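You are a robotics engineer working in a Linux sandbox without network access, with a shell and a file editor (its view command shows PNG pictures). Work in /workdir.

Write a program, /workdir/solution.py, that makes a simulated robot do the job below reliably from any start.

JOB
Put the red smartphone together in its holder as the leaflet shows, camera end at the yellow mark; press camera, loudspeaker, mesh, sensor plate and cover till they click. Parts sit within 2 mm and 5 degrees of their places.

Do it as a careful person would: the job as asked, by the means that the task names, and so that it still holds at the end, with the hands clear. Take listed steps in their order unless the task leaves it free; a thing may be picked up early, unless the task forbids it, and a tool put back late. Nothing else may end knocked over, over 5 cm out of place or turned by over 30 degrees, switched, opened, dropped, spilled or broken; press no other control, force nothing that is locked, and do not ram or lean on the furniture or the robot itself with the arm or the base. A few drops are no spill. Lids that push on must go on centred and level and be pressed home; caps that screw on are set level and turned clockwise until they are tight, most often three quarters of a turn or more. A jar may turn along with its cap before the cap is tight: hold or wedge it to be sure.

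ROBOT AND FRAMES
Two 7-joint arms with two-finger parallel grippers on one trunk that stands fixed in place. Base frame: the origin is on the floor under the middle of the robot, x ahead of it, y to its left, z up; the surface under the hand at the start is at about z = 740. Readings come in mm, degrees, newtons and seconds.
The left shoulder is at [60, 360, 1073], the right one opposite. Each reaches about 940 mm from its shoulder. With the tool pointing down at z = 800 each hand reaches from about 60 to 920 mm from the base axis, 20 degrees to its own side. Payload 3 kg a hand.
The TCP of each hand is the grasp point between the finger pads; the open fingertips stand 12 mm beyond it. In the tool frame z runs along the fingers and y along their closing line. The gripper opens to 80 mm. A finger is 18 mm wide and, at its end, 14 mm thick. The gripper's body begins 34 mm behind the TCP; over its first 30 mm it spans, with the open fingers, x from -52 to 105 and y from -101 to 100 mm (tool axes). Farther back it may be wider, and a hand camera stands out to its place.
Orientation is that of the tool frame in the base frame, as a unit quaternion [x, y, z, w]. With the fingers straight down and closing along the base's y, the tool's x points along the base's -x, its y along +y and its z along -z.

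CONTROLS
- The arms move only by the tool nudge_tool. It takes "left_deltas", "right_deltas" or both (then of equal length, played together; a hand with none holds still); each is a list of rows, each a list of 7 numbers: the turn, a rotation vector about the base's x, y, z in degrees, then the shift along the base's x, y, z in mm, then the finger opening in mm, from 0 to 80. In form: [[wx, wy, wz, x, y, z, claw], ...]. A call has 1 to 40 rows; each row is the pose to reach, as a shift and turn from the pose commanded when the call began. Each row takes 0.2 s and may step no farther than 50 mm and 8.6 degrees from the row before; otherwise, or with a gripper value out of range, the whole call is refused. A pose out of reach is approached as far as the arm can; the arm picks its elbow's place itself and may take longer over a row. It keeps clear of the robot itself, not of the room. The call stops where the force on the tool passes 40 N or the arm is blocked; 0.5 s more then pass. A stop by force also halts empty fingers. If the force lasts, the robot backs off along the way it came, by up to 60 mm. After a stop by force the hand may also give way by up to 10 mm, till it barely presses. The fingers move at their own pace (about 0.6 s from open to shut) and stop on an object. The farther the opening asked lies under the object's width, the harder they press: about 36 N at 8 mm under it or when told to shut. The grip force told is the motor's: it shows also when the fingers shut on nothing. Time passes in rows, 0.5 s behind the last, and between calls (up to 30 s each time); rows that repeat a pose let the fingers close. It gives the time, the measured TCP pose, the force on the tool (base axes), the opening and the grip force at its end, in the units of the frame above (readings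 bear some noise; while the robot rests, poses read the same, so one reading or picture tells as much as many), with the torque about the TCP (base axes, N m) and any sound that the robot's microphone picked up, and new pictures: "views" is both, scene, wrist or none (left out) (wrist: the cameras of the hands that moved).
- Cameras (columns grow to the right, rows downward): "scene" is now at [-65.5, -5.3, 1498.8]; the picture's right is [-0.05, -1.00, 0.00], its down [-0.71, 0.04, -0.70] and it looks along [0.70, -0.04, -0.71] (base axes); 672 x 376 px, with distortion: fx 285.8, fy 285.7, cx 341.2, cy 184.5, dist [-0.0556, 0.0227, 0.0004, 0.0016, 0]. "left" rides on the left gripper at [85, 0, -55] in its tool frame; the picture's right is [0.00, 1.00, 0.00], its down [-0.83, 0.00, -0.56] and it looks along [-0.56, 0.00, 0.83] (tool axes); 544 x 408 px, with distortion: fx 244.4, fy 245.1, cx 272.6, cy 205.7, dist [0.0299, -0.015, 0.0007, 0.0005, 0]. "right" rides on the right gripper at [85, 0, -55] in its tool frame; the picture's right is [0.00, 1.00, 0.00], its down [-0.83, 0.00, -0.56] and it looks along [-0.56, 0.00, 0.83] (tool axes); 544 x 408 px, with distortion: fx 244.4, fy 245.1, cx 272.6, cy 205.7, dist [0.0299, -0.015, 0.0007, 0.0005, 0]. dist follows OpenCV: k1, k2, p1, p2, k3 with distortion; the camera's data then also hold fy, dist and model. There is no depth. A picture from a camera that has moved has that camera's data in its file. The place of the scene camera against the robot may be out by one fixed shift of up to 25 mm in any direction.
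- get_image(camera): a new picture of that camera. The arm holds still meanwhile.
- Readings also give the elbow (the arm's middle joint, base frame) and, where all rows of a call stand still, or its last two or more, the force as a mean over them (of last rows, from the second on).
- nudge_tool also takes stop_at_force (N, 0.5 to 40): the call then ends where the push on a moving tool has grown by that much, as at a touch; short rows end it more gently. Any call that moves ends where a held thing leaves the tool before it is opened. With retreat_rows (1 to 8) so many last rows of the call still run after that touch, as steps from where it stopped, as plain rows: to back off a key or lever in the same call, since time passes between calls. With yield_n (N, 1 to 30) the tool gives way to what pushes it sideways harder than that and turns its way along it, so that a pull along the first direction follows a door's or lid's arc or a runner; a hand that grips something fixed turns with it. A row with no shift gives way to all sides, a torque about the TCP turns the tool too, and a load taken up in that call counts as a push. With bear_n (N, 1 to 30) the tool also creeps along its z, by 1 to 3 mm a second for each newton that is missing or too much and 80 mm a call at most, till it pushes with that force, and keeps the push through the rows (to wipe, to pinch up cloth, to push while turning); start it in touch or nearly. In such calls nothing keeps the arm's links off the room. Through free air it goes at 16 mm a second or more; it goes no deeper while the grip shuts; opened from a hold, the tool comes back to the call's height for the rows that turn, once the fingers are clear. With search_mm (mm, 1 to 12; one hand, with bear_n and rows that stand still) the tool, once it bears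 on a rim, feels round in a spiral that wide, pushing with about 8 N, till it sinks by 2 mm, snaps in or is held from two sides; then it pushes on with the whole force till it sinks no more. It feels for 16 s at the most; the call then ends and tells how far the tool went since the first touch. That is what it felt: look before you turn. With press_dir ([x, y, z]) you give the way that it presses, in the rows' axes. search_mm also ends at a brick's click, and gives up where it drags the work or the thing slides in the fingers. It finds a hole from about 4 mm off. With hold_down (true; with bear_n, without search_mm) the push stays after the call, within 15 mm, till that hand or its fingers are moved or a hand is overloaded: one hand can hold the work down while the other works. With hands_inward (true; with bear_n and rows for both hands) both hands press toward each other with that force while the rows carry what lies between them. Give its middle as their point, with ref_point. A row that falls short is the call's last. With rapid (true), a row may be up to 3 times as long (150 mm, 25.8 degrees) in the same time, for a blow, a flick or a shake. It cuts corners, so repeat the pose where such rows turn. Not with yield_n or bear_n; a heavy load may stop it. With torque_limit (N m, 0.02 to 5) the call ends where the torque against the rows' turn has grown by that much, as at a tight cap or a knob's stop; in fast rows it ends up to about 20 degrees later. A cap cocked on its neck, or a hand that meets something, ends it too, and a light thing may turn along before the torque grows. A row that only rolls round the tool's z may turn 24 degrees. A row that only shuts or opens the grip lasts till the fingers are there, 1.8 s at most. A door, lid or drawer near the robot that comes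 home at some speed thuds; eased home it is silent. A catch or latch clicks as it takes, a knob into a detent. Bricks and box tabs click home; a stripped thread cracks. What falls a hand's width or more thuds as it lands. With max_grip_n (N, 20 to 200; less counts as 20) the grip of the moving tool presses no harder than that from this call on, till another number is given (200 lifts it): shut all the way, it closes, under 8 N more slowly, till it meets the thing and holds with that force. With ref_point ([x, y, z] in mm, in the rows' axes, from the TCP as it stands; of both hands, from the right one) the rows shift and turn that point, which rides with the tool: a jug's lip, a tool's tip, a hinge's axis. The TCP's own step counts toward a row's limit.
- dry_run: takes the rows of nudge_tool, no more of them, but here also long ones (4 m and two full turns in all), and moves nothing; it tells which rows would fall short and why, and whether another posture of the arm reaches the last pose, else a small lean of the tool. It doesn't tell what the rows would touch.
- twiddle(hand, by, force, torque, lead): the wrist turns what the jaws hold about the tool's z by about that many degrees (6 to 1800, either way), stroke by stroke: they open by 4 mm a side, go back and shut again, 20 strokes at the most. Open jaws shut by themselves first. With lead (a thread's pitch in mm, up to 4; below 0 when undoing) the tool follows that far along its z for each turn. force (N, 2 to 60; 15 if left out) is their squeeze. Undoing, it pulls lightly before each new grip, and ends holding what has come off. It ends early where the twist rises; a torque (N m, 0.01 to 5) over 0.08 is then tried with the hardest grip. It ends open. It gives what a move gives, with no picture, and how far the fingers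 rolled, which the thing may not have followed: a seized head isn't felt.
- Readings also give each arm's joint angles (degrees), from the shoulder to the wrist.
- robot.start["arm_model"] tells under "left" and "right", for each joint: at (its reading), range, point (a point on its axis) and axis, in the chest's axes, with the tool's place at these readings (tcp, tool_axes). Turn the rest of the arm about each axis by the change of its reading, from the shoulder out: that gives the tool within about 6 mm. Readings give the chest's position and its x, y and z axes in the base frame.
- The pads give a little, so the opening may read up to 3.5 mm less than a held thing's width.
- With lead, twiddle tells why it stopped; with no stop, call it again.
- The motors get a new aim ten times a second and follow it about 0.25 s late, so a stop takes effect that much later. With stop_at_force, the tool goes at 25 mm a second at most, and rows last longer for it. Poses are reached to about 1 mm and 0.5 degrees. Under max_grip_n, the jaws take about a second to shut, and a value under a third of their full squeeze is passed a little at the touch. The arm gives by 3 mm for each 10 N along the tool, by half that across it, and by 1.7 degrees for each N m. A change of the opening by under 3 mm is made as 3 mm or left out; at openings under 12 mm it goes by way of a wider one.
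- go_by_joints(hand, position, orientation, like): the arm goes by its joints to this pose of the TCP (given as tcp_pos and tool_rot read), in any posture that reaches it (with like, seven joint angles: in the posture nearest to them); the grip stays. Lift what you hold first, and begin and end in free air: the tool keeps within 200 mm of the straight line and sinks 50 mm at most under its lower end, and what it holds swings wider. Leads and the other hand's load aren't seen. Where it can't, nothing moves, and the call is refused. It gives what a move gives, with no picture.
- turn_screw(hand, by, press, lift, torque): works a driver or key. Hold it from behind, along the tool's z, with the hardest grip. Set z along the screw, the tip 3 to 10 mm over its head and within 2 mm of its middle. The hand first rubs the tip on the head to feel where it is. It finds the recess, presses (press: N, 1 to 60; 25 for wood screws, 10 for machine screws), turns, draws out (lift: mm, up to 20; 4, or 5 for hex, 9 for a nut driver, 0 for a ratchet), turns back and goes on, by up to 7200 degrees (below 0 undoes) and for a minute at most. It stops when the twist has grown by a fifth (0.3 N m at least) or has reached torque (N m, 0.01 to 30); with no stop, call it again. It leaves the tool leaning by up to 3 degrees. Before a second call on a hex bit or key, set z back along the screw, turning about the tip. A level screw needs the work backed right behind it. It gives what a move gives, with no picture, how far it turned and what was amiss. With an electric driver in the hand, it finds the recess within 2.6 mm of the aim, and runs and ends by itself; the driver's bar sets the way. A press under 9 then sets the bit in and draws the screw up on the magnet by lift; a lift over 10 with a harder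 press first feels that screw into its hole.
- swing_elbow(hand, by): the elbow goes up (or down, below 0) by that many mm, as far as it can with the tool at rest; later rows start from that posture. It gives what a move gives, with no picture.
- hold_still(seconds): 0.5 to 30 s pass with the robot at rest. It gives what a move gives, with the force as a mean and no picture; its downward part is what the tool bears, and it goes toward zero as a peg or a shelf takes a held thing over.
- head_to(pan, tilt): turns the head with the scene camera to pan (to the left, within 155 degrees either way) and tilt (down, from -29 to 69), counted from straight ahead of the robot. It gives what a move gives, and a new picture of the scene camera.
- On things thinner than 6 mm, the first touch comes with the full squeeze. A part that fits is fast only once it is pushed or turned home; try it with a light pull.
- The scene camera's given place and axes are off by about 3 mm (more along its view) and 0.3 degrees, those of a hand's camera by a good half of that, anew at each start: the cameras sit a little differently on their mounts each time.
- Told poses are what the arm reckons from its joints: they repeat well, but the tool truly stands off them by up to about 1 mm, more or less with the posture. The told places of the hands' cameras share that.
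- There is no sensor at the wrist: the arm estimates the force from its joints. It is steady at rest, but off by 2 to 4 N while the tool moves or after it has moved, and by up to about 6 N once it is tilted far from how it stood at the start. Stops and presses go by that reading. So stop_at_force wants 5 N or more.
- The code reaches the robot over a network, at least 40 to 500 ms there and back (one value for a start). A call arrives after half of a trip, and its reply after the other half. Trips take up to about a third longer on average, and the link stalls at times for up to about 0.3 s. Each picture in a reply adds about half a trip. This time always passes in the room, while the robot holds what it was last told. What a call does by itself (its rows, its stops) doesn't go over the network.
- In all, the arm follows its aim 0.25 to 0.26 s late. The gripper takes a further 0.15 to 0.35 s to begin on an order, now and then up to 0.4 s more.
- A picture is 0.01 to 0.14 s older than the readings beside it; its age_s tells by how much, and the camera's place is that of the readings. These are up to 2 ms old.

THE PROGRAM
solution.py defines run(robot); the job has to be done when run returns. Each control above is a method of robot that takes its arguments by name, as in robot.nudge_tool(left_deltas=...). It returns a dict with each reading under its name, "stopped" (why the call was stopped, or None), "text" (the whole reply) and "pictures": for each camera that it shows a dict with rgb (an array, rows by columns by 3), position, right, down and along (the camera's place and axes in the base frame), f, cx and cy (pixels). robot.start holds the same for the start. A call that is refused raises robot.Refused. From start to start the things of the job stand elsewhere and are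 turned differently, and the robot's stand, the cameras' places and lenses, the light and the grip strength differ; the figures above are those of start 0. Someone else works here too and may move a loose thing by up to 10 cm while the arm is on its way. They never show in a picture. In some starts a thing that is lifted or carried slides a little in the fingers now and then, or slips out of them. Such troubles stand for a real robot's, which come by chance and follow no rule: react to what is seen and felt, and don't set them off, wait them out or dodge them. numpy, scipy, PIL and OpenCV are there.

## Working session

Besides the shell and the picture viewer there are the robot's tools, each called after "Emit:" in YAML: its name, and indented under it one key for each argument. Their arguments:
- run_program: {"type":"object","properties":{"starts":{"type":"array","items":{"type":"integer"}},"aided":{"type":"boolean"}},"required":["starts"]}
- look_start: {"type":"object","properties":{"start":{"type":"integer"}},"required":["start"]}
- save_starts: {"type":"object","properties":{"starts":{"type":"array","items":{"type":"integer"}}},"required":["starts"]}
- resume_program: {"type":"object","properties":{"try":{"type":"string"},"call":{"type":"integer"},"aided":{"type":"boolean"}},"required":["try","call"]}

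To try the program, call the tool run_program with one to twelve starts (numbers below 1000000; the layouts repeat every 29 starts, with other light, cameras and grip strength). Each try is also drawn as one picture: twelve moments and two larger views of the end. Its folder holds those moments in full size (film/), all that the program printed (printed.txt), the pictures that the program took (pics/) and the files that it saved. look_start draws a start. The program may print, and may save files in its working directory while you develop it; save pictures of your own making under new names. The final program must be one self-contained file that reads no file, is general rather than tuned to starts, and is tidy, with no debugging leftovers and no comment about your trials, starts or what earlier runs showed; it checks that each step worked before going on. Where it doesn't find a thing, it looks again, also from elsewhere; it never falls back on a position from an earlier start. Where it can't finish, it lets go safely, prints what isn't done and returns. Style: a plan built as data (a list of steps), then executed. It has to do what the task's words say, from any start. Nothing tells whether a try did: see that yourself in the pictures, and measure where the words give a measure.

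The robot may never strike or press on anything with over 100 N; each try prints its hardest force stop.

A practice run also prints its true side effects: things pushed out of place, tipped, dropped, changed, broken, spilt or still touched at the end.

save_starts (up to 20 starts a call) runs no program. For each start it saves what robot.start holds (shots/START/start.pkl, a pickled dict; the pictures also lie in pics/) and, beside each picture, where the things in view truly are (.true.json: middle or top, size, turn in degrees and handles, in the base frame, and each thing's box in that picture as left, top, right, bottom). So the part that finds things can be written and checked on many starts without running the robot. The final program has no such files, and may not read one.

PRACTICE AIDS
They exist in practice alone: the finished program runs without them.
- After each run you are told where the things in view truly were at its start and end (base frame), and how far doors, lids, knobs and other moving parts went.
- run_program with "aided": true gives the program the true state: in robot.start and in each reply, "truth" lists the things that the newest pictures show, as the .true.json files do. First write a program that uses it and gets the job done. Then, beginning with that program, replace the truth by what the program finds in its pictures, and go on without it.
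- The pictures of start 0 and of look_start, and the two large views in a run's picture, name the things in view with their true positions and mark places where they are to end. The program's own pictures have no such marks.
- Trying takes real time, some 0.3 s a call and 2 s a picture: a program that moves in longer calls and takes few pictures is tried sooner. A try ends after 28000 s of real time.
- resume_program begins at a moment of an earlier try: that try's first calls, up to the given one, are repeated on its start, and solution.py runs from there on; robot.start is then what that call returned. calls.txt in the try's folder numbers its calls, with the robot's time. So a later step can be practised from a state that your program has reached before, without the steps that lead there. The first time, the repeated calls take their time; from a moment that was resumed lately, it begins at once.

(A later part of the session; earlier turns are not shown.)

```bash
cd /workdir && sed -n '315,345p;425,600p' runs/032_start107/trace.txt
```

```text
#173    true-held [-0.45  0.29 -0.2 ] tilt 3 exp 0.2
#173   held [ 0.   -0.   -0.05 -0.73  0.    0.  ] 0.78
#173   phone 1 [747.05  70.79 752.45   0.     0.   -90.1 ]
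#177   placed None [ 0.05 -0.05  2.54 -0.06 -0.13  0.2 ]
#179 lead [779.15  70.73 759.05   0.     0.   -90.1 ] 0
#182    [s070] ([780.0, 70.0, 761.0], -90.0, 0, [758.0, 763.0])
#182   phone 1 [747.38  70.26 751.59   0.     0.   -90.07]
#182   spot 0 [779.65  70.18 759.05  -0.2    0.46 -89.96] 0.83
#182   above left 0 [779.65  70.18 759.05  -0.2    0.46 -89.96] 0.83
#183    [s071] ([780.0, 70.0, 761.0], -90.0, 0, [758.0, 763.0])
#183   phone 1 [747.91  70.21 752.47   0.     0.   -89.99]
#183   turned 0 180 0.429 was 0.586
#183   both 0 [777.78  69.97 762.75  -2.23  -1.13 -90.34] 0.59 lift [0.51 0.43]
#183   SITS? [ 0.24 -2.23  3.68 -2.23 -1.12 -0.37] proud 4.61
#186   at grip left [ 0.   0.  -0.8  0.   0.  90. ] 0 56 0 [-0.45 -0.28  0.15 -0.23 -0.34 -0.02]
#187   gap 50.3
#187    [s072] ([780.0, 70.0, 761.0], -90.0, 0, [758.0, 763.0])
#187    true-held [ 2.13 -0.24 -2.46] tilt 0 exp 0.2
#187   held [ 0.25 -0.   -1.04 -1.7  -0.    0.  ] 0.67
!! sensor plate: the left arm stopped in row 3 (left hand): the held thing left the tool; trying again
#192 lead [777.44  52.88 754.     0.     0.   -90.93] 0
#193    [s073] ([780.0, 69.0, 761.0], -89.0, 0, [758.0, 763.0])
#193   phone 1 [747.88  70.21 752.65   0.     0.   -89.67]
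#193   spot 0 [778.03  56.28 754.67   3.27  18.75 -90.24] -0.37
#193   spot 0 [779.72  69.47 760.    -1.21   0.24 -89.43] 0.85
#193   spot 0 [779.76  69.48 759.98   0.45   0.07  90.62] 0.5
#193   spot 180 [792.11  39.46 740.79   7.61  -7.88  78.12] 0.01
#193   spot 180 [792.19  36.6  736.22  -0.31   3.06 -97.13] 0.03
#193   spot 90 [755.    49.83 754.09  -5.44  22.18  89.57] -3.81
#193   spot 90 [749.4   44.57 745.17   0.98 -14.67 -89.08] -6.91
#193   above left 0 [779.72  69.47 760.    -1.21   0.24 -89.43] 0.85
#221 ===== earpiece real 480
#221 lead [800.01  63.2  755.73   0.     0.   -89.91] 0
#222    [s084] ([800.0, 63.0, 758.0], -91.0, 0, [755.0, 760.0])
#222   phone 1 [747.29  70.   752.61   0.     0.   -90.01]
#222   spot 0 [799.86  63.79 755.65  -0.35  -0.31 -90.84] 0.76
#222   above left 0 [799.86  63.79 755.65  -0.35  -0.31 -90.84] 0.76
#223    [s085] ([800.0, 63.0, 758.0], -91.0, 0, [755.0, 760.0])
#223   phone 1 [747.3   70.   752.56   0.     0.   -90.03]
#223   both 0 [799.91  63.74 755.58  -0.11  -0.72 -90.59] 0.79 lift [0.07 0.01]
#223   SITS? [-0.57  0.32  0.02 -0.12 -0.72 -0.56] proud 0.11
#223 ===== motor real 490
#223 lead [799.58  49.47 755.56   0.     0.   -90.03] 0
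#224    [s086] ([800.0, 52.0, 759.0], -87.0, 13, [755.0, 762.0])
#224   phone 1 [747.16  70.29 753.01   0.     0.   -90.3 ]
#224   spot 0 [800.05  51.91 755.58  -2.29   6.43 -89.44] 0.49
#224   spot 0 [779.93  69.77 762.11  -8.71   5.6   90.02] -0.0
#224   spot 0 [800.45  51.72 754.7   -0.21  -6.68  91.39] 0.49
#224   spot 0 [779.6   69.7  759.63  -6.02   3.58  89.84] -0.08
#224   above left 0 [800.45  51.72 754.7   -0.21  -6.68  91.39] 0.49
#225    [s087] ([800.0, 52.0, 759.0], -87.0, 13, [755.0, 762.0])
#225   phone 1 [747.31  70.09 752.43   0.     0.   -90.17]
#225   both 0 [801.48  50.72 753.62  -6.33   3.12  96.04] 0.16 lift [0.28 0.7 ]
#226    [s088] ([800.0, 52.0, 759.0], -87.0, 13, [755.0, 762.0])
#227    [s089] ([800.0, 52.0, 759.0], -87.0, 13, [755.0, 762.0])
#228    [s090] ([800.0, 52.0, 759.0], -87.0, 13, [755.0, 762.0])
#229    [s091] ([800.0, 52.0, 759.0], -87.0, 13, [755.0, 762.0])
#231    [s092] ([800.0, 52.0, 759.0], -87.0, 13, [755.0, 762.0])
#232    [s093] ([800.0, 52.0, 759.0], -87.0, 13, [755.0, 762.0])
#233    [s094] ([800.0, 52.0, 759.0], -87.0, 13, [755.0, 762.0])
#234    [s095] ([800.0, 52.0, 759.0], -87.0, 13, [755.0, 762.0])
#234   sighted cover [832. 162.  92.] 0.74
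#234   sighted motor [784.  66.  95.] 0.4
#234   sighted motor [804.  54. 119.] 0.03
#234   change [764.  47. 757.] 5.24
#234   change [765.  95. 757.] 4.84
#234   change [699.  69. 757.] 3.22
#234   change [709.  96. 757.] 3.18
#234   change [711.  43. 757.] 2.92
#234   change [767.  74. 757.] 2.42
#234   change [796.  52. 757.] 1.68
#234   change [732. 102. 757.] 1.4
#234 lead [763.69  46.97 757.     0.     0.   -90.17] 0
#235    [s096] ([800.0, 52.0, 759.0], -87.0, 13, [755.0, 762.0])
#235   phone 1 [747.9   70.07 750.4    0.     0.   -89.74]
#235   spot 0 [766.1   48.06 756.96  -7.68   7.97 -94.4 ] -0.12
#235   spot 0 [774.87  68.48 759.05  -1.08  -2.62  89.45] -0.03
#235   spot 180 [775.12  68.55 758.8   -1.32  -2.51  89.21] 0.04
#235   spot 90 [786.11  51.2  761.22  -9.61 -14.44  89.89] 0.37
#235   spot 90 [777.05  48.71 767.2    3.91   2.9  -90.14] 0.39
#235   spot 0 [805.63  52.99 750.46  -3.39 -11.6   89.49] 0.68
#235   spot 0 [823.08 101.56 737.31   6.22  -1.76  76.02] -3.8
#235   spot 180 [804.61  52.94 751.15  -2.83 -11.24  89.64] 0.6
#235   spot 180 [822.07 101.11 738.07   6.52  -3.48  75.98] -4.37
#235   spot 90 [796.84 101.81 727.3   -5.77   7.87  84.73] -0.09
#235   spot 90 [794.23 101.65 729.53   1.34   0.14 -73.48] -1.25
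#235   spot 90 [800.55  51.01 751.23 -18.01  -9.65  92.53] 0.35
#235   spot 90 [799.31  49.16 752.61  19.63  -3.92 -99.66] 0.29
#235   above right 0 [805.63  52.99 750.46  -3.39 -11.6   89.49] 0.68
#237    [s097] ([800.0, 52.0, 759.0], -87.0, 13, [755.0, 762.0])
#237   phone 1 [747.24  70.61 751.46   0.     0.   -90.  ]
#237   spot 0 [807.04  53.26 757.17   9.43   7.33 -87.16] -0.4
#237   spot 0 [778.65  69.93 757.63   4.99  12.63  88.87] 0.09
#237   spot 180 [778.72  69.95 757.69   4.33  12.67  88.97] 0.22
#237   spot 90 [797.3   63.27 774.39  -4.48  19.97  91.12] 0.21
#237   spot 90 [797.07  61.43 770.5    0.88 -17.89 -88.42] 0.22
#237   spot 0 [800.67  50.96 751.78  -1.06 -10.17  91.2 ] 0.64
#237   spot 0 [822.92  77.96 737.29  -4.86  23.91  -3.81] 0.01
#237   spot 180 [800.6   51.26 752.19  -0.59  -9.97  90.74] 0.51
#237   spot 180 [822.62  78.1  738.02  -4.54  24.33  -3.61] 0.19
#237   spot 90 [817.95  87.34 753.44  19.97  -9.51   2.28] 0.03
#237   spot 90 [822.06  84.34 747.13 -11.17  17.47 176.13] -0.41
#237   spot 90 [827.86  55.02 731.44 -13.53 -14.59   0.51] -0.87
#237   spot 90 [ 825.79   58.01  736.73   12.37   18.34 -178.61] -0.81
#237   above left 0 [800.67  50.96 751.78  -1.06 -10.17  91.2 ] 0.64
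#238    [s098] ([800.0, 52.0, 759.0], -87.0, 13, [755.0, 762.0])
#238   phone 1 [747.11  71.13 752.8    0.     0.   -90.25]
#238   turned 180 0 0.343 was 0.422
#238   turned 180 180 0.343 was 0.422
#238   both 0 [799.84  54.14 756.79  -0.28 -13.38  91.91] 0.42 lift [1.2  0.03]
#238   SITS? [-3.74  0.51  0.99  0.03 13.38  2.12] proud 2.22
#240   held up [ 0.1  -0.81 -3.5   0.05 -0.21 -0.12] -2.939719873549583
!! motor: the fingers did not get down beside it; trying again
#243 lead [799.84  54.14 756.79   0.28  13.38 -88.09] 0
#244    [s099] ([800.0, 52.0, 759.0], -87.0, 13, [755.0, 762.0])
#244   phone 1 [747.22  70.67 753.71   0.     0.   -90.18]
#244   spot 0 [800.36  53.2  756.72   0.15  12.81 -88.68] 0.63
#244   spot 0 [779.66  70.89 759.89  -5.83 -14.23  91.73] 0.07
#244   spot 180 [779.06  70.05 761.8   -0.48  -2.72  90.74] 0.34
#244   spot 90 [811.71  80.3  760.83  14.2    1.71   6.63] -1.65
#244   spot 90 [820.61  78.43 753.52   2.55  24.86 179.71] -2.21
#244   above left 0 [800.36  53.2  756.72   0.15  12.81 -88.68] 0.63
#245    [s100] ([800.0, 52.0, 759.0], -87.0, 13, [755.0, 762.0])
#245   phone 1 [747.35  70.34 753.15   0.     0.   -89.94]
#245   turned 180 0 0.576 was 0.631
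#245   turned 180 180 0.576 was 0.631
#245   both 0 [800.25  53.28 757.21  -0.42  13.48 -88.77] 0.63 lift [1.21 0.05]
#245   SITS? [-3.38  0.58  1.06 -0.56 13.47  1.21] proud 2.32
#247   held up [ 0.06 -0.79 -2.4   0.01 -0.19 -0.22] -1.9892503641293224
!! motor: the fingers did not get down beside it; trying again
#250 lead [800.25  53.28 757.21  -0.42  13.48 -88.77] 0
#251    [s101] ([800.0, 51.0, 759.0], -88.0, 13, [755.0, 762.0])
#251   phone 1 [747.84  70.98 753.77   0.     0.   -90.42]
#251   spot 0 [800.45  52.94 757.21  -2.69   9.92 -89.81] 0.58
#251   above left 0 [800.45  52.94 757.21  -2.69   9.92 -89.81] 0.58
#252    [s102] ([800.0, 51.0, 759.0], -88.0, 13, [755.0, 762.0])
#252   phone 1 [747.77  70.68 753.58   0.     0.   -90.19]
#252   turned 180 0 0.306 was 0.352
#252   turned 180 180 0.308 was 0.352
#252   both 0 [800.47  53.17 757.26  -1.46  12.7  -89.1 ] 0.35 lift [1.14 0.16]
#253    [s103] ([800.0, 51.0, 759.0], -88.0, 13, [755.0, 762.0])
#254    [s104] ([800.0, 51.0, 759.0], -88.0, 13, [755.0, 762.0])
#255    [s105] ([800.0, 51.0, 759.0], -88.0, 13, [755.0, 762.0])
#256    [s106] ([800.0, 51.0, 759.0], -88.0, 13, [755.0, 762.0])
#258    [s107] ([800.0, 51.0, 759.0], -88.0, 13, [755.0, 762.0])
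#259    [s108] ([800.0, 51.0, 759.0], -88.0, 13, [755.0, 762.0])
#260    [s109] ([800.0, 51.0, 759.0], -88.0, 13, [755.0, 762.0])
#261    [s110] ([800.0, 51.0, 759.0], -88.0, 13, [755.0, 762.0])
#261   sighted cover [832. 161.  92.] 0.73
#261   sighted motor [785.  65. 102.] 0.4
#261   sighted motor [804.  53.  98.] 0.1
#261   change [764.  47. 757.] 6.2
#261   change [765.  94. 757.] 6.0
#261   change [710.  96. 757.] 4.22
#261   change [707.  69. 757.] 3.54
#261   change [763.  70. 757.] 3.3
#261   change [791.  77. 757.] 2.72
#261   change [786.  98. 757.] 1.89
#261 lead [763.67  47.44 757.     0.     0.   -90.19] 0
#262    [s111] ([800.0, 51.0, 759.0], -88.0, 13, [755.0, 762.0])
#262   phone 1 [748.78  69.61 752.28   0.     0.   -89.59]
#262   spot 0 [763.59  48.97 757.37 -24.88   2.56 -91.24] -0.11
#262   spot 0 [772.34  67.5  761.07   0.98  -2.25  90.98] 0.63
#262   spot 180 [772.37  67.52 761.04   0.93  -2.31  90.99] 0.66
#262   spot 90 [781.91  50.13 763.32  -5.56 -10.42  89.88] 0.16
#262   spot 90 [777.18  47.92 766.49   2.47  -2.39 -88.19] 0.14
#262   above right 180 [772.37  67.52 761.04   0.93  -2.31  90.99] 0.64
#264    [s112] ([800.0, 51.0, 759.0], -88.0, 13, [755.0, 762.0])
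#264   phone 1 [747.16  69.98 751.08   0.     0.   -90.12]
#264   spot 180 [770.94  68.25 757.27 -22.42   2.22 -87.02] -1.5
#264   spot 0 [778.8   69.51 758.3  -10.19  -0.97  90.4 ] 0.26
#264   spot 180 [779.27  69.63 755.8   -8.56  -2.26  91.17] 0.3
#264   spot 90 [777.42  86.44 750.52  16.52  -1.46 119.48] -0.74
#264   spot 90 [778.41  86.26 751.   -11.98  -1.5  -60.41] -0.87
#264   spot 0 [800.43  51.77 753.53  -1.61 -10.38  91.94] 0.67
#264   spot 0 [780.71  69.97 749.79  -2.78 -10.92  93.09] -0.03
#264   spot 180 [800.49  51.75 753.38  -1.63 -10.06  91.85] 0.64
#264   spot 180 [780.76  70.04 749.47  -1.83 -12.47  92.92] -0.03
#264   spot 90 [817.58  82.92 740.68  13.69  12.98   9.88] -0.47
#264   spot 90 [823.21  83.34 746.17 -20.13  25.11 172.58] -1.19
#264   spot 90 [819.25  58.18 739.82  -7.77   7.72  -5.15] -0.55
#264   spot 90 [ 820.97   57.08  749.92   20.61   23.95 -173.07] -1.31
#264   above right 0 [800.43  51.77 753.53  -1.61 -10.38  91.94] 0.67
#267    [s113] ([800.0, 51.0, 759.0], -88.0, 13, [755.0, 762.0])
#267   phone 1 [747.48  70.21 753.58   0.     0.   -90.09]
#267   spot 0 [800.26  52.03 757.    -1.93   8.37 -90.13] 0.6
#267   above left 0 [800.26  52.03 757.    -1.93   8.37 -90.13] 0.6
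#268    [s114] ([800.0, 51.0, 759.0], -88.0, 13, [755.0, 762.0])
#268   phone 1 [747.41  70.1  753.01   0.     0.   -90.  ]
#268   turned 180 0 0.402 was 0.45
#268   turned 180 180 0.402 was 0.45
#268   both 0 [800.58  51.81 755.81  -0.03  10.82 -88.69] 0.45 lift [0.98 0.  ]
#268   SITS? [-2.2   0.87 -0.2  -0.15 10.82  1.31] proud 0.78
#270   held up [-0.38 -0.97 -3.31 -0.43  0.27 -0.09] -2.9214793351629407
!! motor: the fingers did not get down beside it; trying again
#273 lead [800.58  51.81 755.81  -0.03  10.82 -88.69] 0
#275    [s115] ([800.0, 51.0, 759.0], -88.0, 12, [755.0, 762.0])
#275   phone 1 [747.4   69.79 752.44   0.     0.   -89.86]
#275   spot 0 [799.97  51.99 755.84  -3.19  11.96 -88.93] 0.6
#275   above left 0 [799.97  51.99 755.84  -3.19  11.96 -88.93] 0.6
#277    [s116] ([800.0, 51.0, 759.0], -88.0, 12, [755.0, 762.0])
#277   phone 1 [746.83  70.17 752.88   0.     0.   -90.03]
#277   spot 0 [799.45  51.79 755.82  -1.34   7.83 -90.86] 0.59
#277   above left 0 [799.45  51.79 755.82  -1.34   7.83 -90.86] 0.59
#278    [s117] ([800.0, 51.0, 759.0], -88.0, 12, [755.0, 762.0])
#278   phone 1 [746.95  70.03 752.95   0.     0.   -90.03]
#278   turned 180 0 0.336 was 0.375
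```

```bash
cd /workdir && sed -n '600,840p' runs/032_start107/trace.txt | grep -v " spot \| turned \|phone"; cat f.sh; cat g.sh
```

```text
#278   both 0 [799.35  52.4  756.92  -0.42  11.32 -89.16] 0.38 lift [1.02 0.05]
#279    [s118] ([800.0, 51.0, 759.0], -88.0, 12, [755.0, 762.0])
#280    [s119] ([800.0, 51.0, 759.0], -88.0, 12, [755.0, 762.0])
#281    [s120] ([800.0, 51.0, 759.0], -88.0, 12, [755.0, 762.0])
#282    [s121] ([800.0, 51.0, 759.0], -88.0, 12, [755.0, 762.0])
#284    [s122] ([800.0, 51.0, 759.0], -88.0, 12, [755.0, 762.0])
#285    [s123] ([800.0, 51.0, 759.0], -88.0, 12, [755.0, 762.0])
#286    [s124] ([800.0, 51.0, 759.0], -88.0, 12, [755.0, 762.0])
#287    [s125] ([800.0, 51.0, 759.0], -88.0, 12, [755.0, 762.0])
#287   sighted cover [832. 160.  92.] 0.73
#287   sighted motor [784.  64.  99.] 0.39
#287   sighted motor [803.  54.  96.] 0.12
#287   change [720.  96. 757.] 4.99
#287   change [764.  44. 757.] 4.89
#287   change [764.  93. 757.] 4.73
#287   change [769.  70. 757.] 3.46
#287   change [715.  43. 757.] 3.16
#287   change [704.  73. 757.] 2.95
#287   change [796.  52. 757.] 1.74
#287 lead [719.9   96.03 757.     0.     0.   -90.03] 0
#289    [s126] ([800.0, 51.0, 759.0], -88.0, 12, [755.0, 762.0])
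#289   above left None None 0
#289 lead [784.4  64.3 750.    0.    0.   99.1] 0
#290    [s127] ([800.0, 51.0, 759.0], -88.0, 12, [755.0, 762.0])
#290   above left 180 [801.18  51.28 755.14  -2.52 -10.6   92.72] 0.62
#291    [s128] ([800.0, 51.0, 759.0], -88.0, 12, [755.0, 762.0])
#291   above left 0 [800.63  50.85 756.07  -1.57 -12.36  91.81] 0.69
#292    [s129] ([800.0, 51.0, 759.0], -88.0, 12, [755.0, 762.0])
#292   both 0 [800.94  50.97 755.69  -1.23 -12.35  90.28] 0.52 lift [1.11 0.13]
#292   SITS? [-2.65  1.65 -0.45  1.18 12.35  0.29] proud 0.8
#294   held up [ 0.79 -1.64 -4.8   0.24 -0.24  0.2 ] -4.483598737090656
!! motor: the fingers did not get down beside it; trying again
#297 lead [800.94  50.97 755.69   1.23  12.35 -89.72] 0
#298    [s130] ([800.0, 52.0, 759.0], -88.0, 12, [755.0, 762.0])
#298   above left 180 [777.98  70.89 763.92  10.32  -1.55  90.62] 0.51
#299    [s131] ([800.0, 52.0, 759.0], -88.0, 12, [755.0, 762.0])
#299   above left 0 [802.45  50.97 753.31  -3.52  -9.09  92.55] 0.65
#300    [s132] ([800.0, 52.0, 759.0], -88.0, 12, [755.0, 762.0])
#300   above left 0 [799.78  52.3  755.53  -0.65   8.86 -90.04] 0.65
#301    [s133] ([800.0, 52.0, 759.0], -88.0, 12, [755.0, 762.0])
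#301   both 0 [799.47  52.99 757.09  -1.34  11.76 -90.48] 0.45 lift [1.06 0.15]
#301   SITS? [-2.81  0.03  1.08 -1.28 11.77 -0.42] proud 2.29
#304   held up [ 0.23  0.09 -2.21 -0.39  0.29  0.  ] -1.9384073502936223
!! motor: the fingers did not get down beside it; trying again
#307 lead [799.47  52.99 757.09  -1.34  11.76 -90.48] 0
#308    [s134] ([800.0, 52.0, 759.0], -89.0, 12, [755.0, 762.0])
#308   above left 0 [800.1   52.5  757.1   -5.67  10.53 -89.24] 0.67
#310    [s135] ([800.0, 52.0, 759.0], -89.0, 12, [755.0, 762.0])
#310   above left 0 [799.19  53.03 757.16  -3.27  10.86 -90.77] 0.57
#311    [s136] ([800.0, 52.0, 759.0], -89.0, 12, [755.0, 762.0])
#311   both 0 [799.51  53.05 756.95  -0.42  12.02 -89.41] 0.43 lift [1.08 0.05]
#311   SITS? [-2.81 -0.    1.01 -0.48 12.02  0.61] proud 2.14
#314   held up [ 1.16  0.62 -2.51  0.04  0.01 -0.13] -2.1385633370168184
!! motor: the fingers did not get down beside it; trying again
#317 lead [799.51  53.05 756.95  -0.42  12.02 -89.41] 0
#318    [s137] ([799.0, 51.0, 759.0], -89.0, 12, [755.0, 762.0])
#318   above left 0 [799.29  51.79 756.94  -5.95   8.94 -90.02] 0.51
#320    [s138] ([799.0, 51.0, 759.0], -89.0, 12, [755.0, 762.0])
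#320   above left 0 [798.99  52.89 757.03  -1.81  14.08 -89.8 ] 0.56
#321    [s139] ([799.0, 51.0, 759.0], -89.0, 12, [755.0, 762.0])
#321   both 0 [799.57  52.12 755.58   0.54  11.19 -89.04] 0.46 lift [1.01 0.06]
#321   SITS? [-1.97  0.08  0.11  0.45 11.2   0.88] proud 1.17
#324   held up [ 2.01  1.22 -3.76 -0.05  0.   -0.04] -3.2129254508753275
!! motor: the fingers did not get down beside it; trying again
#327 lead [799.57  52.12 755.58   0.54  11.19 -89.04] 0
#328    [s140] ([799.0, 51.0, 759.0], -89.0, 12, [755.0, 762.0])
#328   above left 180 [820.74  79.68 744.84   6.76  31.17   5.22] 0.42
#329    [s141] ([799.0, 51.0, 759.0], -89.0, 12, [755.0, 762.0])
#329   above left 0 [799.29  52.95 756.57   0.13 -12.99  90.69] 0.64
#330    [s142] ([799.0, 51.0, 759.0], -89.0, 12, [755.0, 762.0])
#330   above left 0 [799.36  52.01 755.41  -1.1    9.86 -90.68] 0.63
#331    [s143] ([799.0, 51.0, 759.0], -89.0, 12, [755.0, 762.0])
#331   both 0 [799.35  52.3  755.95  -0.81  11.12 -90.71] 0.43 lift [1.   0.09]
#331   SITS? [-2.14 -0.25  0.66 -0.72 11.13 -0.75] proud 1.75
#334   held up [ 1.76  0.88 -3.71  0.03 -0.28 -0.05] -3.1781251179712156
!! motor: the fingers did not get down beside it; trying again
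#337 lead [799.35  52.3  755.95  -0.81  11.12 -90.71] 0
#339    [s144] ([800.0, 50.0, 758.0], -90.0, 0, [755.0, 760.0])
#339   above right 0 [798.75  50.17 755.73  -3.83   0.45 -89.1 ] 0.57
#341    [s145] ([800.0, 50.0, 758.0], -90.0, 0, [755.0, 760.0])
#341   above left 0 [799.33  50.07 755.91  -2.16   0.85 -90.48] 0.72
#342    [s146] ([800.0, 50.0, 758.0], -90.0, 0, [755.0, 760.0])
#342   both 0 [799.57  49.8  755.35  -0.66  -0.25 -89.91] 0.58 lift [0.02 0.07]
#342   SITS? [ 0.28 -0.03 -0.61 -0.66 -0.25 -0.15] proud -0.52
#342 ===== port board real 819
#342 lead [697.55  83.54 755.96   0.     0.   -89.76] 0
#343    [s147] ([698.0, 84.0, 757.0], -90.0, 0, [755.0, 760.0])
#!/bin/bash
# f.sh run part lines [extra-exclude]
sed -n "/===== $2/,\$p" runs/$1/trace.txt | grep -v "spot\|phone\|sighted\|turned${4:+\|$4}" | sed 's/  */ /g; s/\.0\([],]\)/\1/g; s/\. / /g; s/\.\]/]/g' | cut -c1-150 | head -$3
#!/bin/bash
# g.sh run before after : context round each trouble
grep -v "spot\|phone\|sighted\|turned\|lead\|above\|change" runs/$1/trace.txt | sed 's/  */ /g; s/\.0\([],]\)/\1/g; s/\. / /g; s/\.\]/]/g' | cut -c1-130 | grep -B${2:-5} -A${3:-3} "trying again"
```

```bash
cd /workdir && cat src/a_head.py
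```

```text
"""Assemble the red smartphone in its holder, in the order of the leaflet.

Every thing is known as a small 3-D model. A thing is found by drawing its model
into the hand camera's picture and moving it till drawing and picture agree. Each
part is measured where it lies, again in the fingers over its place, and once more
after it has been let go.

Units are mm, degrees and newtons; poses are 4 x 4 matrices in the base frame.
A thing's own axes: y toward the phone's camera end, x to the right of that, z up
from its foot.
"""
from collections import namedtuple
from contextlib import suppress
from functools import cache
from itertools import product

import cv2
import numpy as np
from scipy import fft
from scipy.spatial.transform import Rotation

inv = np.linalg.inv


# ---------------------------------------------------------------- poses

def move(shift=(0, 0, 0), turn=(0, 0, 0)):
    """The pose with this shift and this rotation vector."""
    pose = np.eye(4)
    pose[:3, :3] = Rotation.from_rotvec(np.array(turn, float), degrees=True).as_matrix()
    pose[:3, 3] = shift
    return pose


def level(place, yaw=0.0):
    return move(place, (0, 0, yaw))


def turn_of(pose):
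    return Rotation.from_matrix(pose[:3, :3]).as_rotvec(degrees=True)


def gap_between(a, b):
    """Shift and turn from pose a to pose b, in the axes of a."""
    step = inv(a) @ b
    return np.r_[step[:3, 3], turn_of(step)]


def yaw_of(pose):
    return np.degrees(np.arctan2(pose[1, 0] - pose[0, 1], pose[0, 0] + pose[1, 1]))


def heading(vector):
    return np.degrees(np.arctan2(vector[1], vector[0]))


def tilt_of(pose):
    return np.degrees(np.arccos(np.clip(pose[2, 2], -1, 1)))


def wrap(angle):
    return (angle + 180) % 360 - 180


def raised(pose, by):
    return move((0, 0, by)) @ pose


def carry(pose, points):
    return np.asarray(points, float) @ pose[:3, :3].T + pose[:3, 3]


# ---------------------------------------------------------------- models

COLOURS = {
    'black': (24, 25, 28), 'soot': (16, 17, 20), 'slate': (36, 37, 42), 'grey': (90, 88, 95),
    'silver': (135, 132, 136), 'white': (160, 157, 162), 'glass': (25, 26, 38),
    'orange': (120, 72, 40), 'gold': (150, 115, 62), 'brass': (115, 78, 35),
    'green': (32, 70, 50), 'moss': (20, 42, 32), 'navy': (22, 32, 55), 'blue': (30, 46, 80),
    'yellow': (150, 128, 42), 'red': (100, 30, 38), 'rose': (112, 45, 58), 'flank': (50, 55, 60),
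    'ink': (112, 110, 113), 'print': (141, 138, 143)}


def outline(x, y, width, length, radius, z):
    """Corners of a level rectangle with rounded corners."""
    radius = min(radius, width / 2 - 1e-3, length / 2 - 1e-3)
    arc = np.radians([0, 22.5, 45, 67.5, 90] if radius > 0 else [45])
    return [[x + sx * (width / 2 - radius) + radius * np.cos(a + k * np.pi / 2),
             y + sy * (length / 2 - radius) + radius * np.sin(a + k * np.pi / 2), z]
            for k, (sx, sy) in enumerate([(1, 1), (-1, 1), (-1, -1), (1, -1)]) for a in arc]


def block(x, y, width, length, radius, z0, z1, top, side=None):
    """A block as patches: each is a colour and the corners of a convex body."""
    foot, lid = (outline(x, y, width, length, radius, z) for z in (z0, z1))
    return [(colour, corners) for colour, corners in ((side, foot + lid), (top, lid)) if colour]


def disc(x, y, diameter, z0, z1, top, side=None):
    return block(x, y, diameter, diameter, diameter, z0, z1, top, side)


def wall(x, y, width, length, z0, z1, peak):
    """A black wall whose top slopes up to a ridge."""
    inset = min(width, length) - 0.01
    return [('black', outline(x, y, width, length, 0, z0) + outline(x, y, width, length, 0, z1)
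             + outline(x, y, width - inset, length - inset, 0, peak))]


Box = namedtuple('Box', 'pose size')    # the pose is that of its top


def box_round(patches):
    corners = np.vstack([corners for _, corners in patches])
    low, high = corners.min(axis=0), corners.max(axis=0)
    return Box(move((*(low + high)[:2] / 2, high[2])), (high - low)[:2])


class Model:
    """A thing's size (width, length, height), its patches, lowest first, and boxes round its blocks."""

    def __init__(self, size, blocks, symmetric=False, glossy=False):
        self.size, self.symmetric = np.array(size, float), symmetric
        self.tint = np.eye(3, dtype=np.float32) - 0.27 * glossy    # takes most of the brightness out of a colour
        self.patches = [(colour, np.array(corners, float)) for block in blocks for colour, corners in block]
        heights = np.vstack([corners for _, corners in self.patches])[:, 2]
        self.foot, self.top = heights.min(), heights.max()
        self.blocks, self.boxes = blocks, [box_round(block) for block in blocks]
        self.small = self.size[:2].min() < 30       # it may roll over when it falls
        self.roll, self.upright, self.markings = 0, np.eye(4), []

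    @cache
    def rolled(self, roll):
        """The thing on its side (90) or on its back (180), with its long side along y."""
        turn = move(turn=(0, roll, 0)) @ level((0, 0, 0), 90 * (self.size[0] > self.size[1]))
        size = np.abs(turn[:3, :3] @ self.size)
        upright = raised(turn @ move((0, 0, -self.size[2] / 2)), size[2] / 2)
        blocks = []
        for patches in self.blocks:
            if np.ptp(np.array(patches[0][1])[:, 2]) > 0:
                body = carry(upright, patches[0][1])
                blocks.append([(patches[0][0], body), (patches[-1][0], body[body[:, 2] > body[:, 2].max() - 0.4])])
        other = Model(size, sorted(blocks, key=lambda block: block[1][1][:, 2].max()), self.symmetric and roll == 180)
        other.roll, other.upright = roll, upright
        other.markings = [(colour, carry(upright, corners)) for colour, corners in self.patches[2:]
                          if roll == 90 and np.ptp(corners[:, 2]) == 0]
        return other


SIDES = (-1, 1)
FLOOR = 3.0                 # the pockets' floor over the frame's foot
RIDGE = 1.8                 # the pockets' walls over their floor
HOLDER_TOP = 12.0           # over the table
MAT_TOP = 3.0
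PLINTH_TOP = 10.0


def pocket_wall(x, y, width, length):
    return wall(x, y, width, length, FLOOR, FLOOR + 0.6, FLOOR + RIDGE)


MODELS = {
    'holder': Model((110.8, 158.8, 0.0), [
        block(0, 0, 110.8, 158.8, 5, -HOLDER_TOP, 0, 'blue', 'flank'),
        block(0, 73.8, 30.1, 7.1, 0, 0, 0.1, 'yellow'),
        *[disc(46 * a, 68 * b, 5.9, 0, 1, 'white') for a in SIDES for b in SIDES],
        *[wall(x * a, y * b, *size, 0, 4.7, 8.3) for a in SIDES for b in SIDES
          for x, y, size in ((31.9, 58.5, (4.8, 17.8)), (25.4, 65.0, (17.8, 4.8)))]]),
    'frame': Model((58.0, 124.0, FLOOR), [
        block(0, 0, 58, 124, 8.1, 0, 1.6, 'slate', 'flank'),
        block(0, 0, 54.4, 120.6, 6.2, 1.6, FLOOR, 'grey', 'slate'),
        block(-9, -9.7, 22, 40, 0, FLOOR, FLOOR, 'soot'),
        block(14, -9.7, 7, 54, 0, FLOOR, FLOOR, 'orange'),
        *[pocket_wall(0, 59.65 * a, 44, 1.1) for a in SIDES],
        *[pocket_wall(26.65 * a, 0, 1.1, 110) for a in SIDES],
        *[pocket_wall(0, y, 53.3, 2) for y in (44.5, 19.7, -39.1)],
        *[pocket_wall(25.4 * a, 32.1, 2, 24.8) for a in SIDES],
        *[pocket_wall(x, 52.1, 2, 15.1) for x in (-0.3, 13.85)],
        pocket_wall(0.3, -49.4, 2, 20.5)]),
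    'camera': Model((23.8, 12.8, 4.4), [
        block(0, 0, 23.8, 12.8, 3.5, 0, 4.4, 'black', 'soot'),
        disc(5.5, 0, 6.6, 4.4, 6.6, 'silver', 'flank'), disc(-5.5, 0, 9.4, 4.4, 6.6, 'silver', 'flank'),
        disc(5.5, 0, 3.5, 6.6, 6.6, 'glass'), disc(-5.5, 0, 6.4, 6.6, 6.6, 'glass')]),
    'earpiece': Model((11.4, 12.8, 5.0), [
        block(0, 0, 11.4, 12.8, 1, 0, 5, 'silver', 'flank'),
        block(0, 0, 2.9, 8.9, 1.2, 5, 5, 'soot')], True),
    'motor': Model((10.4, 12.8, 5.0), [
        block(0, 0, 10.4, 12.8, 3.3, 0, 5, 'gold', 'flank'),
        disc(0, 0, 7.2, 5, 5, 'brass'), disc(0, 0, 5.8, 5, 5, 'gold')], True),
    'loudspeaker': Model((24.0, 18.2, 4.0), [
        block(0, 0, 23.9, 18.1, 3.4, 0, 4, 'slate', 'black'),
        block(0, -4.15, 19, 4.4, 0, 4, 4, 'soot'),
        *[block(0, -4.15 + 3.85 * a, 17.9, 0.9, 0, 4, 4.3, None, 'black') for a in SIDES],
        *[block(10.9 * a, -4.15, 0.9, 5.4, 0, 4, 4.3, None, 'black') for a in SIDES],
        block(0, 4.47, 14.75, 6.7, 0.3, 4, 4.85, 'silver', 'flank')]),
    'mesh': Model((20.0, 5.8, 3.0), [
        block(0, 0, 20, 5.8, 1.35, 0, 3, 'black', 'soot'),
        *[block(2.38 * k, 0, 1.4, 2.6, 0, 3, 3, 'grey') for k in range(-3, 4)]], True),
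    'port board': Model((24.6, 18.2, 4.0), [
        block(0, 0, 24.6, 18.2, 3.2, 0, 1.1, 'moss', 'moss'),
        block(0, 5.43, 22.2, 7.25, 0, 1.1, 3.8, 'green', 'moss'),
        block(-6.36, -5.2, 6.1, 7.3, 0.8, 1.1, 3.9, 'black', 'soot'),
        block(4, -5.2, 9.05, 7.4, 1.2, 1.1, 4.1, 'silver', 'flank'),
        block(3, 5.4, 10.1, 3.2, 0.4, 3.8, 4.3, 'gold')]),
    'main board': Model((48.0, 22.0, 3.5), [
        block(0, 0, 48, 22, 0.8, 0, 1, 'navy', 'navy'),
        block(4.37, 3, 9, 9, 0, 1, 1.5, 'soot', 'soot'),
        block(18.35, 0, 11.15, 19.3, 0.5, 1, 3.5, 'orange', 'slate'),
        block(-13.9, 0, 20.25, 19.3, 0.5, 1, 3.5, 'silver', 'flank')]),
    'sensor plate': Model((51.4, 22.0, 2.2), [
        *[block(25.2 * a, 0, 1, 20.2, 0, -2, 0, None, 'black') for a in SIDES],
        block(0, 0, 51.4, 22, 1.4, 0, 2.2, 'slate', 'black'),
        block(-19.14, 0, 3.57, 16.2, 0, 2.2, 2.2, 'orange'), block(-12, 0, 13, 3.57, 0, 2.2, 2.2, 'orange'),
        block(0, 0, 12.2, 14.2, 5.05, 2.2, 2.65, 'white')]),
    'battery': Model((51.4, 56.0, 5.6), [
        block(0, 0, 51.4, 56, 1.4, 0, 5.6, 'white', 'silver'),
        block(-11.15, 14, 20.3, 2.8, 0, 5.6, 5.6, 'ink'), block(-0.5, 7.3, 41.6, 2.4, 0, 5.6, 5.6, 'print'),
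        *[block(-2.2, 0.6 - 3.24 * k, 38.3, 1.4, 0, 5.6, 5.6, 'print') for k in range(7)],
        block(0, 24.9, 51.4, 6.2, 0, 5.6, 5.6, 'orange')]),
    'cover': Model((58.0, 124.0, 9.8), [
        block(0, 0, 58, 124, 8.1, 0, 9.8, 'red', 'flank'),
        disc(-19, 52.3, 9, 9.8, 9.8, 'black'), disc(-8, 52.3, 6.2, 9.8, 9.8, 'black'),
        block(0, 31.7, 10.8, 14, 4.6, 9.8, 9.8, 'rose')], glossy=True),
}

TIP = 12.0                  # fingertips beyond the TCP
FINGER_WIDTH = 18.0
FINGER_THICK = 14.0
DOWN = move(turn=(0, 180, 0))   # fingers straight down, hand camera on the robot's side
TIPS = move((0, 0, TIP)) @ DOWN  # tool to the point between the fingertips; its z runs back up the fingers


def finger_model(gap):
    """The black pads and the metal behind them, from the point between the fingertips."""
    def patch(colour, side, xs, profile):
        return colour, [[x, side * (gap / 2 + y), z] for x in xs for y, z in profile]

    near, far, low, high = -9.1, 9.95, 2.95, 16.75
    fingers = []
    for a in SIDES:
        pad = patch('black', a, (near, far), [(0.7, low), (9.3, low), (9.3, high), (0.7, high)])
        dome = patch('black', a, (near + 3.6, far - 3.6), [(0, 0.65), (0, 19.05)])
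        fingers.append([patch('silver', a, [near], [(7, low), (14, low), (14.15, high), (7, high)]),
                        patch('white', a, (near, far), [(7.3, high), (18.3, high + 9)]),
                        ('black', pad[1] + dome[1]),
                        patch('slate', a, (near, far), [(0.7, high), (9.3, high)])])
    return Model((FINGER_WIDTH, gap + 2 * FINGER_THICK, high), fingers)
```

```bash
cd /workdir && cat src/c_arm.py; cat xd.py; cat xf.py; cat mk.sh; cat sub.py
```

```text
# ---------------------------------------------------------------- arms

TABLE = 740.0
HOVER = TABLE + 27          # the hand and its load pass over everything at this height
TRAVEL = TABLE + 33
ROW_SHIFT, ROW_TURN = 45.0, 8.0     # the longest step of one row
CARRY_SHIFT = 25.0
WRIST_BACK, WRIST_SIDE = 219.0, 88.0    # the wrist, from the fingertips
STRETCH = 712.0                         # the wrist's reach from the shoulder
YAW_RANGE = {'left': (-200, 110), 'right': (-110, 200)}  # from the direction in which the arm points
ELBOW_ROOM = 240.0          # round the parked hand

Thing = namedtuple('Thing', 'model pose')


class Trouble(Exception):
    """A move that went wrong; the step has to be begun again."""


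class Impasse(Exception):
    """A reason why the job cannot be finished."""


def lean_and_yaw(tips):
    """The fingers' lean from upright, as a rotation vector in the hand's own axes, and their yaw."""
    axis = np.cross(tips[2, :3], [0, 0, 1])
    lean = axis / (np.linalg.norm(axis) + 1e-12) * tilt_of(tips)
    return lean, yaw_of(tips @ move(turn=-lean))


def underside(model):
    width, length = model.size[:2] / 2
    return np.array(list(product(np.linspace(-width, width, 9), np.linspace(-length, length, 17), [model.foot])))


@cache
def hand_points(opening, inner=0):
    """Points on the fingers, which shut by inner mm each, and on the underside of the gripper's body."""
    fingers = product(np.linspace(-9, 9, 7), np.linspace(-inner, FINGER_THICK, 8), (0, 12), SIDES)
    body = product((-105, -50, 0, 52), range(-100, 101, 25), [46])
    return np.array([[x, a * (opening / 2 + y), z] for x, y, z, a in fingers] + list(body))


class Arm:
    """One arm, steered by the pose of the point between its fingertips."""

    def __init__(self, robot, side):
        self.robot, self.side = robot, side
        start = robot.start
        self.shoulder = (np.array(start['chest position'])
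                         + np.array(start['arm_model'][side]['point'][1]) @ np.array(start['chest axes']))
        self.rest = level((500, 1.22 * self.shoulder[1], TABLE + 240))
        self.heard_click = False
        self.note(start)
        self.aim, self.opening = self.tips, 80.0     # as last commanded
        self.load = None                             # the part in the fingers: its model and its pose there
        self.mount = inv(self.tips) @ told_camera(start['pictures'][side])

    def note(self, reply):
        def reading(name):
            return np.array(reply[f'{self.side}_{name}'], float)

        tool = move(reading('tcp_pos'), Rotation.from_quat(reading('tool_rot')).as_rotvec(degrees=True))
        self.reply, self.tips = reply, tool @ TIPS
        self.gap, self.squeeze = float(reading('grip_width')), float(reading('finger_force'))
        self.heard_click |= any(sound in reply['text'].partition('heard')[2] for sound in ('snap', 'click'))

    def wrist_yaw(self, tips):
        """The yaw of this pose as the wrist would count it, and how far that is inside the wrist's range."""
        low, high = heading(carry(tips, (0, 0, WRIST_BACK)) - self.shoulder) + np.array(YAW_RANGE[self.side])
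        middle = (low + high) / 2
        offset = wrap(lean_and_yaw(tips)[1] - middle)
        return middle + offset, high - middle - abs(offset)

    def overreach(self, tips):
        shoulder = carry(inv(tips), self.shoulder)
        return np.hypot(shoulder[2] - WRIST_BACK, np.hypot(*shoulder[:2]) - WRIST_SIDE) - STRETCH

    def reaches(self, tips):
        apart = np.linalg.norm(tips[:2, 3] - self.rest[:2, 3] * (1, -1)) > ELBOW_ROOM
        return apart and self.overreach(tips) <= 0 and self.wrist_yaw(tips)[1] >= 0

    def drawn_in(self, tips):
        """The pose, moved toward the shoulder if it is out of reach."""
        home = (self.shoulder - tips[:3, 3]) * (1, 1, 0)
        return move(1.1 * max(0, self.overreach(tips)) * home / np.linalg.norm(home)) @ tips

    def clear(self, tips, opening, height):
        """The pose, raised if need be till the hand and its load are above the height."""
        lowest = carry(tips, hand_points(round(opening)))[:, 2].min()
        if self.load:
            lowest = min(lowest, carry(tips @ self.load.pose, underside(self.load.model))[:, 2].min())
        return raised(tips, max(0, height - lowest))

    def line(self, start, end, step=ROW_SHIFT):
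        """Poses from start to end, the wrist turning the way that it can."""
        a, b = (np.r_[pose[:3, 3], lean_and_yaw(pose)[0], self.wrist_yaw(pose)[0]] for pose in (start, end))
        shift, turn = np.linalg.norm(b[:3] - a[:3]), np.linalg.norm(b[3:6] - a[3:6]) + abs(b[6] - a[6])
        step = min(step, CARRY_SHIFT) if self.load else step
        count = int(np.ceil(max(shift / step + turn / 20, turn / ROW_TURN, 1)))
        poses = [level(p[:3], p[6]) @ move(turn=p[3:6]) for p in np.linspace(a, b, count + 1)[1:]]
        return poses if turn < 10 else [self.drawn_in(pose) for pose in poses]

    def play(self, poses, opening=None, **options):
        """Run through the poses; ends early where the robot stops the call."""
        self.opening = self.opening if opening is None else float(np.clip(opening, 0, 80))
        while poses:
            now, rows = self.aim @ inv(TIPS), []
            for self.aim in poses[:40]:
                tool = self.aim @ inv(TIPS)
                rows.append([*turn_of(tool @ inv(now)), *(tool[:3, 3] - now[:3, 3]), self.opening])
                if np.linalg.norm(rows[-1][:3]) > 150:
                    break
            poses = poses[len(rows):]
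            try:
                self.note(self.robot.nudge_tool(**{f'{self.side}_deltas': np.round(rows, 3).tolist()},
                                                **{k: v for k, v in options.items() if k != 'views' or not poses}))
            except self.robot.Refused as refusal:
                self.aim = self.tips
                raise Trouble(f'a move was refused ({refusal})') from refusal
            # The robot does not tell its commanded pose; the arm scatters round it by half a millimetre.
            miss = gap_between(self.aim, self.tips)
            lost = self.reply['stopped'] or np.abs(miss[:3]).max() > 2 or np.abs(miss[3:]).max() > 0.8
            self.aim = self.tips if lost else self.aim @ move(0.25 * miss[:3])
            if self.reply['stopped'] or np.abs(miss).max() > 4:
                break
            poses = poses and self.line(self.aim, poses[0])[:-1] + poses

    def go(self, *stations, opening=None, step=ROW_SHIFT, rest=0, **options):
        """Move through free air, from station to station."""
        for _ in range(3):
            poses = [self.aim]
            for station in stations:
                if np.abs(gap_between(poses[-1], station)).max() > 0.8:
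                    poses += self.line(poses[-1], station, step) + [station]
            self.play(poses[1:-1] + [stations[-1]] * (1 + rest), opening, **options)
            if (stop := self.reply['stopped']):
                if self.load and 'left the tool' in stop:       # it fell some way back from where the hand has stopped
                    back = (poses[0] - self.tips)[:3, 3] * (1, 1, 0)
                    fallen = move(back * 30 / max(30, np.linalg.norm(back))) @ self.tips @ self.load.pose
                    self.load = Thing(self.load.model, inv(self.tips) @ fallen)
                if self.load or 'left the tool' not in stop:    # shut fingers that leave a part are no loss
                    raise Trouble(f"the {self.side} arm {stop.split(';')[0]}")
                continue
            miss = np.abs(gap_between(self.tips, stations[-1])).max()
            if miss < 2:
                return
            if miss > 20:
                break
            stations = stations[-1:]
        raise Trouble(f'the {self.side} arm fell short')

    def grip(self, opening, **options):
        self.play([self.aim] * 5, opening, **options)

    def settle(self, target, tolerance):
        """Come down onto the target till the arm happens to stop close to it; False if the hand is held up."""
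        poses = self.line(self.aim, target, 3.0)
        for slack in np.linspace(1, 2, 10):
            self.play(poses + [target], stop_at_force=12)
            miss = gap_between(target, self.tips)[:3]
            if self.reply['stopped'] or miss[2] > 1.1:
                return False
            if (np.abs(miss) < slack * np.array(tolerance)).all():
                break
            poses = [raised(target, 2.5), target]
        return True

    def shot(self):
        pictures = self.reply.get('pictures') or {}
        if self.side not in pictures:
            pictures = self.robot.get_image(camera=self.side)['pictures']
        return Shot(pictures[self.side], self.tips @ self.mount, self.tips, self.gap)

    def calibrate(self, shots):
        """Shift the camera on its mount till the open fingers appear where they are; gives the shots set right."""
        for blurs in (ROUGH, FINE):
            own = [Shot(shot.picture, self.mount, np.eye(4), shot.gap) for shot in shots]
            seen = fit(own, finger_model(shots[0].gap), np.eye(4), [20, 20, 20, 0, 0, 0], held=True, blurs=blurs)
            self.mount = inv(seen.pose) @ self.mount
        return [Shot(shot.picture, shot.tips @ self.mount, shot.tips, shot.gap) for shot in shots]

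# ---- development wrapper
TN={'frame':'compact phone frame','camera':'twin camera','earpiece':'earpiece','motor':'vibration motor','loudspeaker':'loudspeaker','mesh':'slotted speaker mesh','port board':'charging port board','main board':'small main board','sensor plate':'fingerprint sensor plate','battery':'compact battery','cover':'compact back cover'}
DEV={'part':'start','trace':None,'robot':None}
def say(*w):
    r=DEV['robot'];print(f'#{r.n}',*w,file=DEV['trace'],flush=True)
_shot=Arm.shot
def shot(self):
    s=keep(_shot(self),DEV['part']);t=DEV['robot'].truth.get(TN.get(DEV['part']))
    say(f'   [s{SHOTS[0]:03d}]',(t['centre'],t['yaw'],t['tilt'],t['foot_top_z']) if t else '');return s
Arm.shot=shot
_do=Job.do
def do(self,step):
    DEV['part']=step.part;say('=====',step.part,f'real {time.time()-DEV["robot"].t0:.0f}');return _do(self,step)
Job.do=do
_print=print
def print(*a,**k):
    if 'file' not in k and DEV['trace']:
        _print('!!',*a,file=DEV['trace'],flush=True)
        if 'in its place' in str(a[0]): return
    _print(*a,**k)
_run=run
def run(robot):
    DEV['robot']=Logged(robot);DEV['trace']=open('trace.txt','w');_run(DEV['robot']);print('calls',DEV['robot'].n,'real',int(time.time()-DEV['robot'].t0))
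_ih=Job.in_hand
def in_hand(self,step,arm,shot,behind):
    t=DEV['robot'].truth.get(TN[step.part]);m,held=arm.load
    if t: say('   true-held',(np.array(t['centre'])-carry(shot.tips@held,(0,0,(m.top+m.foot)/2)))@shot.tips[:3,:3],'tilt',t['tilt'],'exp',round(tilt_of(shot.tips@held),1))
    return _ih(self,step,arm,shot,behind)
Job.in_hand=in_hand

# ---- fault injection: every part is dropped once on its way
FAULT={'rows':None,'done':set(),'rng':None}
_pick=Job.pick
def pick(self,step,pose,grip):
    _pick(self,step,pose,grip)
    if FAULT['rng'] is None: FAULT['rng']=np.random.default_rng(int(abs(self.robot.start['left_tcp_pos'][0]*1000+self.robot.start['right_tcp_pos'][1]*10))+SEED)
    if step.part not in FAULT['done']: FAULT['done'].add(step.part);FAULT['rows']=int(FAULT['rng'].integers(1,19))
Job.pick=pick
SEED=0
def nudge_tool(s,**kw):
    call=Logged.__getattr__(s,'nudge_tool');side='left' if 'left_deltas' in kw else 'right';rows=kw[side+'_deltas']
    if rows[-1][6]>0: FAULT['rows']=None
    if FAULT['rows'] is None: return call(**kw)
    k=FAULT['rows']
    if k>=len(rows): FAULT['rows']-=len(rows);return call(**kw)
    FAULT['rows']=None
    rows=[list(r) for r in (rows+[rows[-1]]*4)[:k+4]]
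    for r in rows[k:]: r[6]=min(80,max(DEV['gap']+8,14))
    kw[side+'_deltas']=rows;kw.pop('views',None)
    o=call(**kw);o['stopped']='stopped in row 0: the held thing left the tool'
    say('DROP at',o[side+'_tcp_pos']);return o
Logged.nudge_tool=nudge_tool
_note=Arm.note
def note(self,reply):
    _note(self,reply)
    if getattr(self,'load',None): DEV['gap']=self.gap
Arm.note=note
_do2=Job.do
def do(self,step):
    try: _do2(self,step)
    except Impasse as e:
        t=DEV['robot'].truth.get(TN[step.part]);print('FAILED',e,t['centre'],t['yaw'],t['tilt'])
        if step is PLAN[0]: raise
Job.do=do
Job.look_over=lambda self: None
#!/bin/bash
# mk.sh experiment.py  -> development build
cat src/[a-e]*.py devhooks.py "$@" > solution.py
def sub(p,*pairs):
    s=open('/workdir/src/'+p).read()
    for a,b in zip(pairs[::2],pairs[1::2]):
        assert s.count(a)==1,(p,a,s.count(a))
        s=s.replace(a,b)
    open('/workdir/src/'+p,'w').write(s)
```

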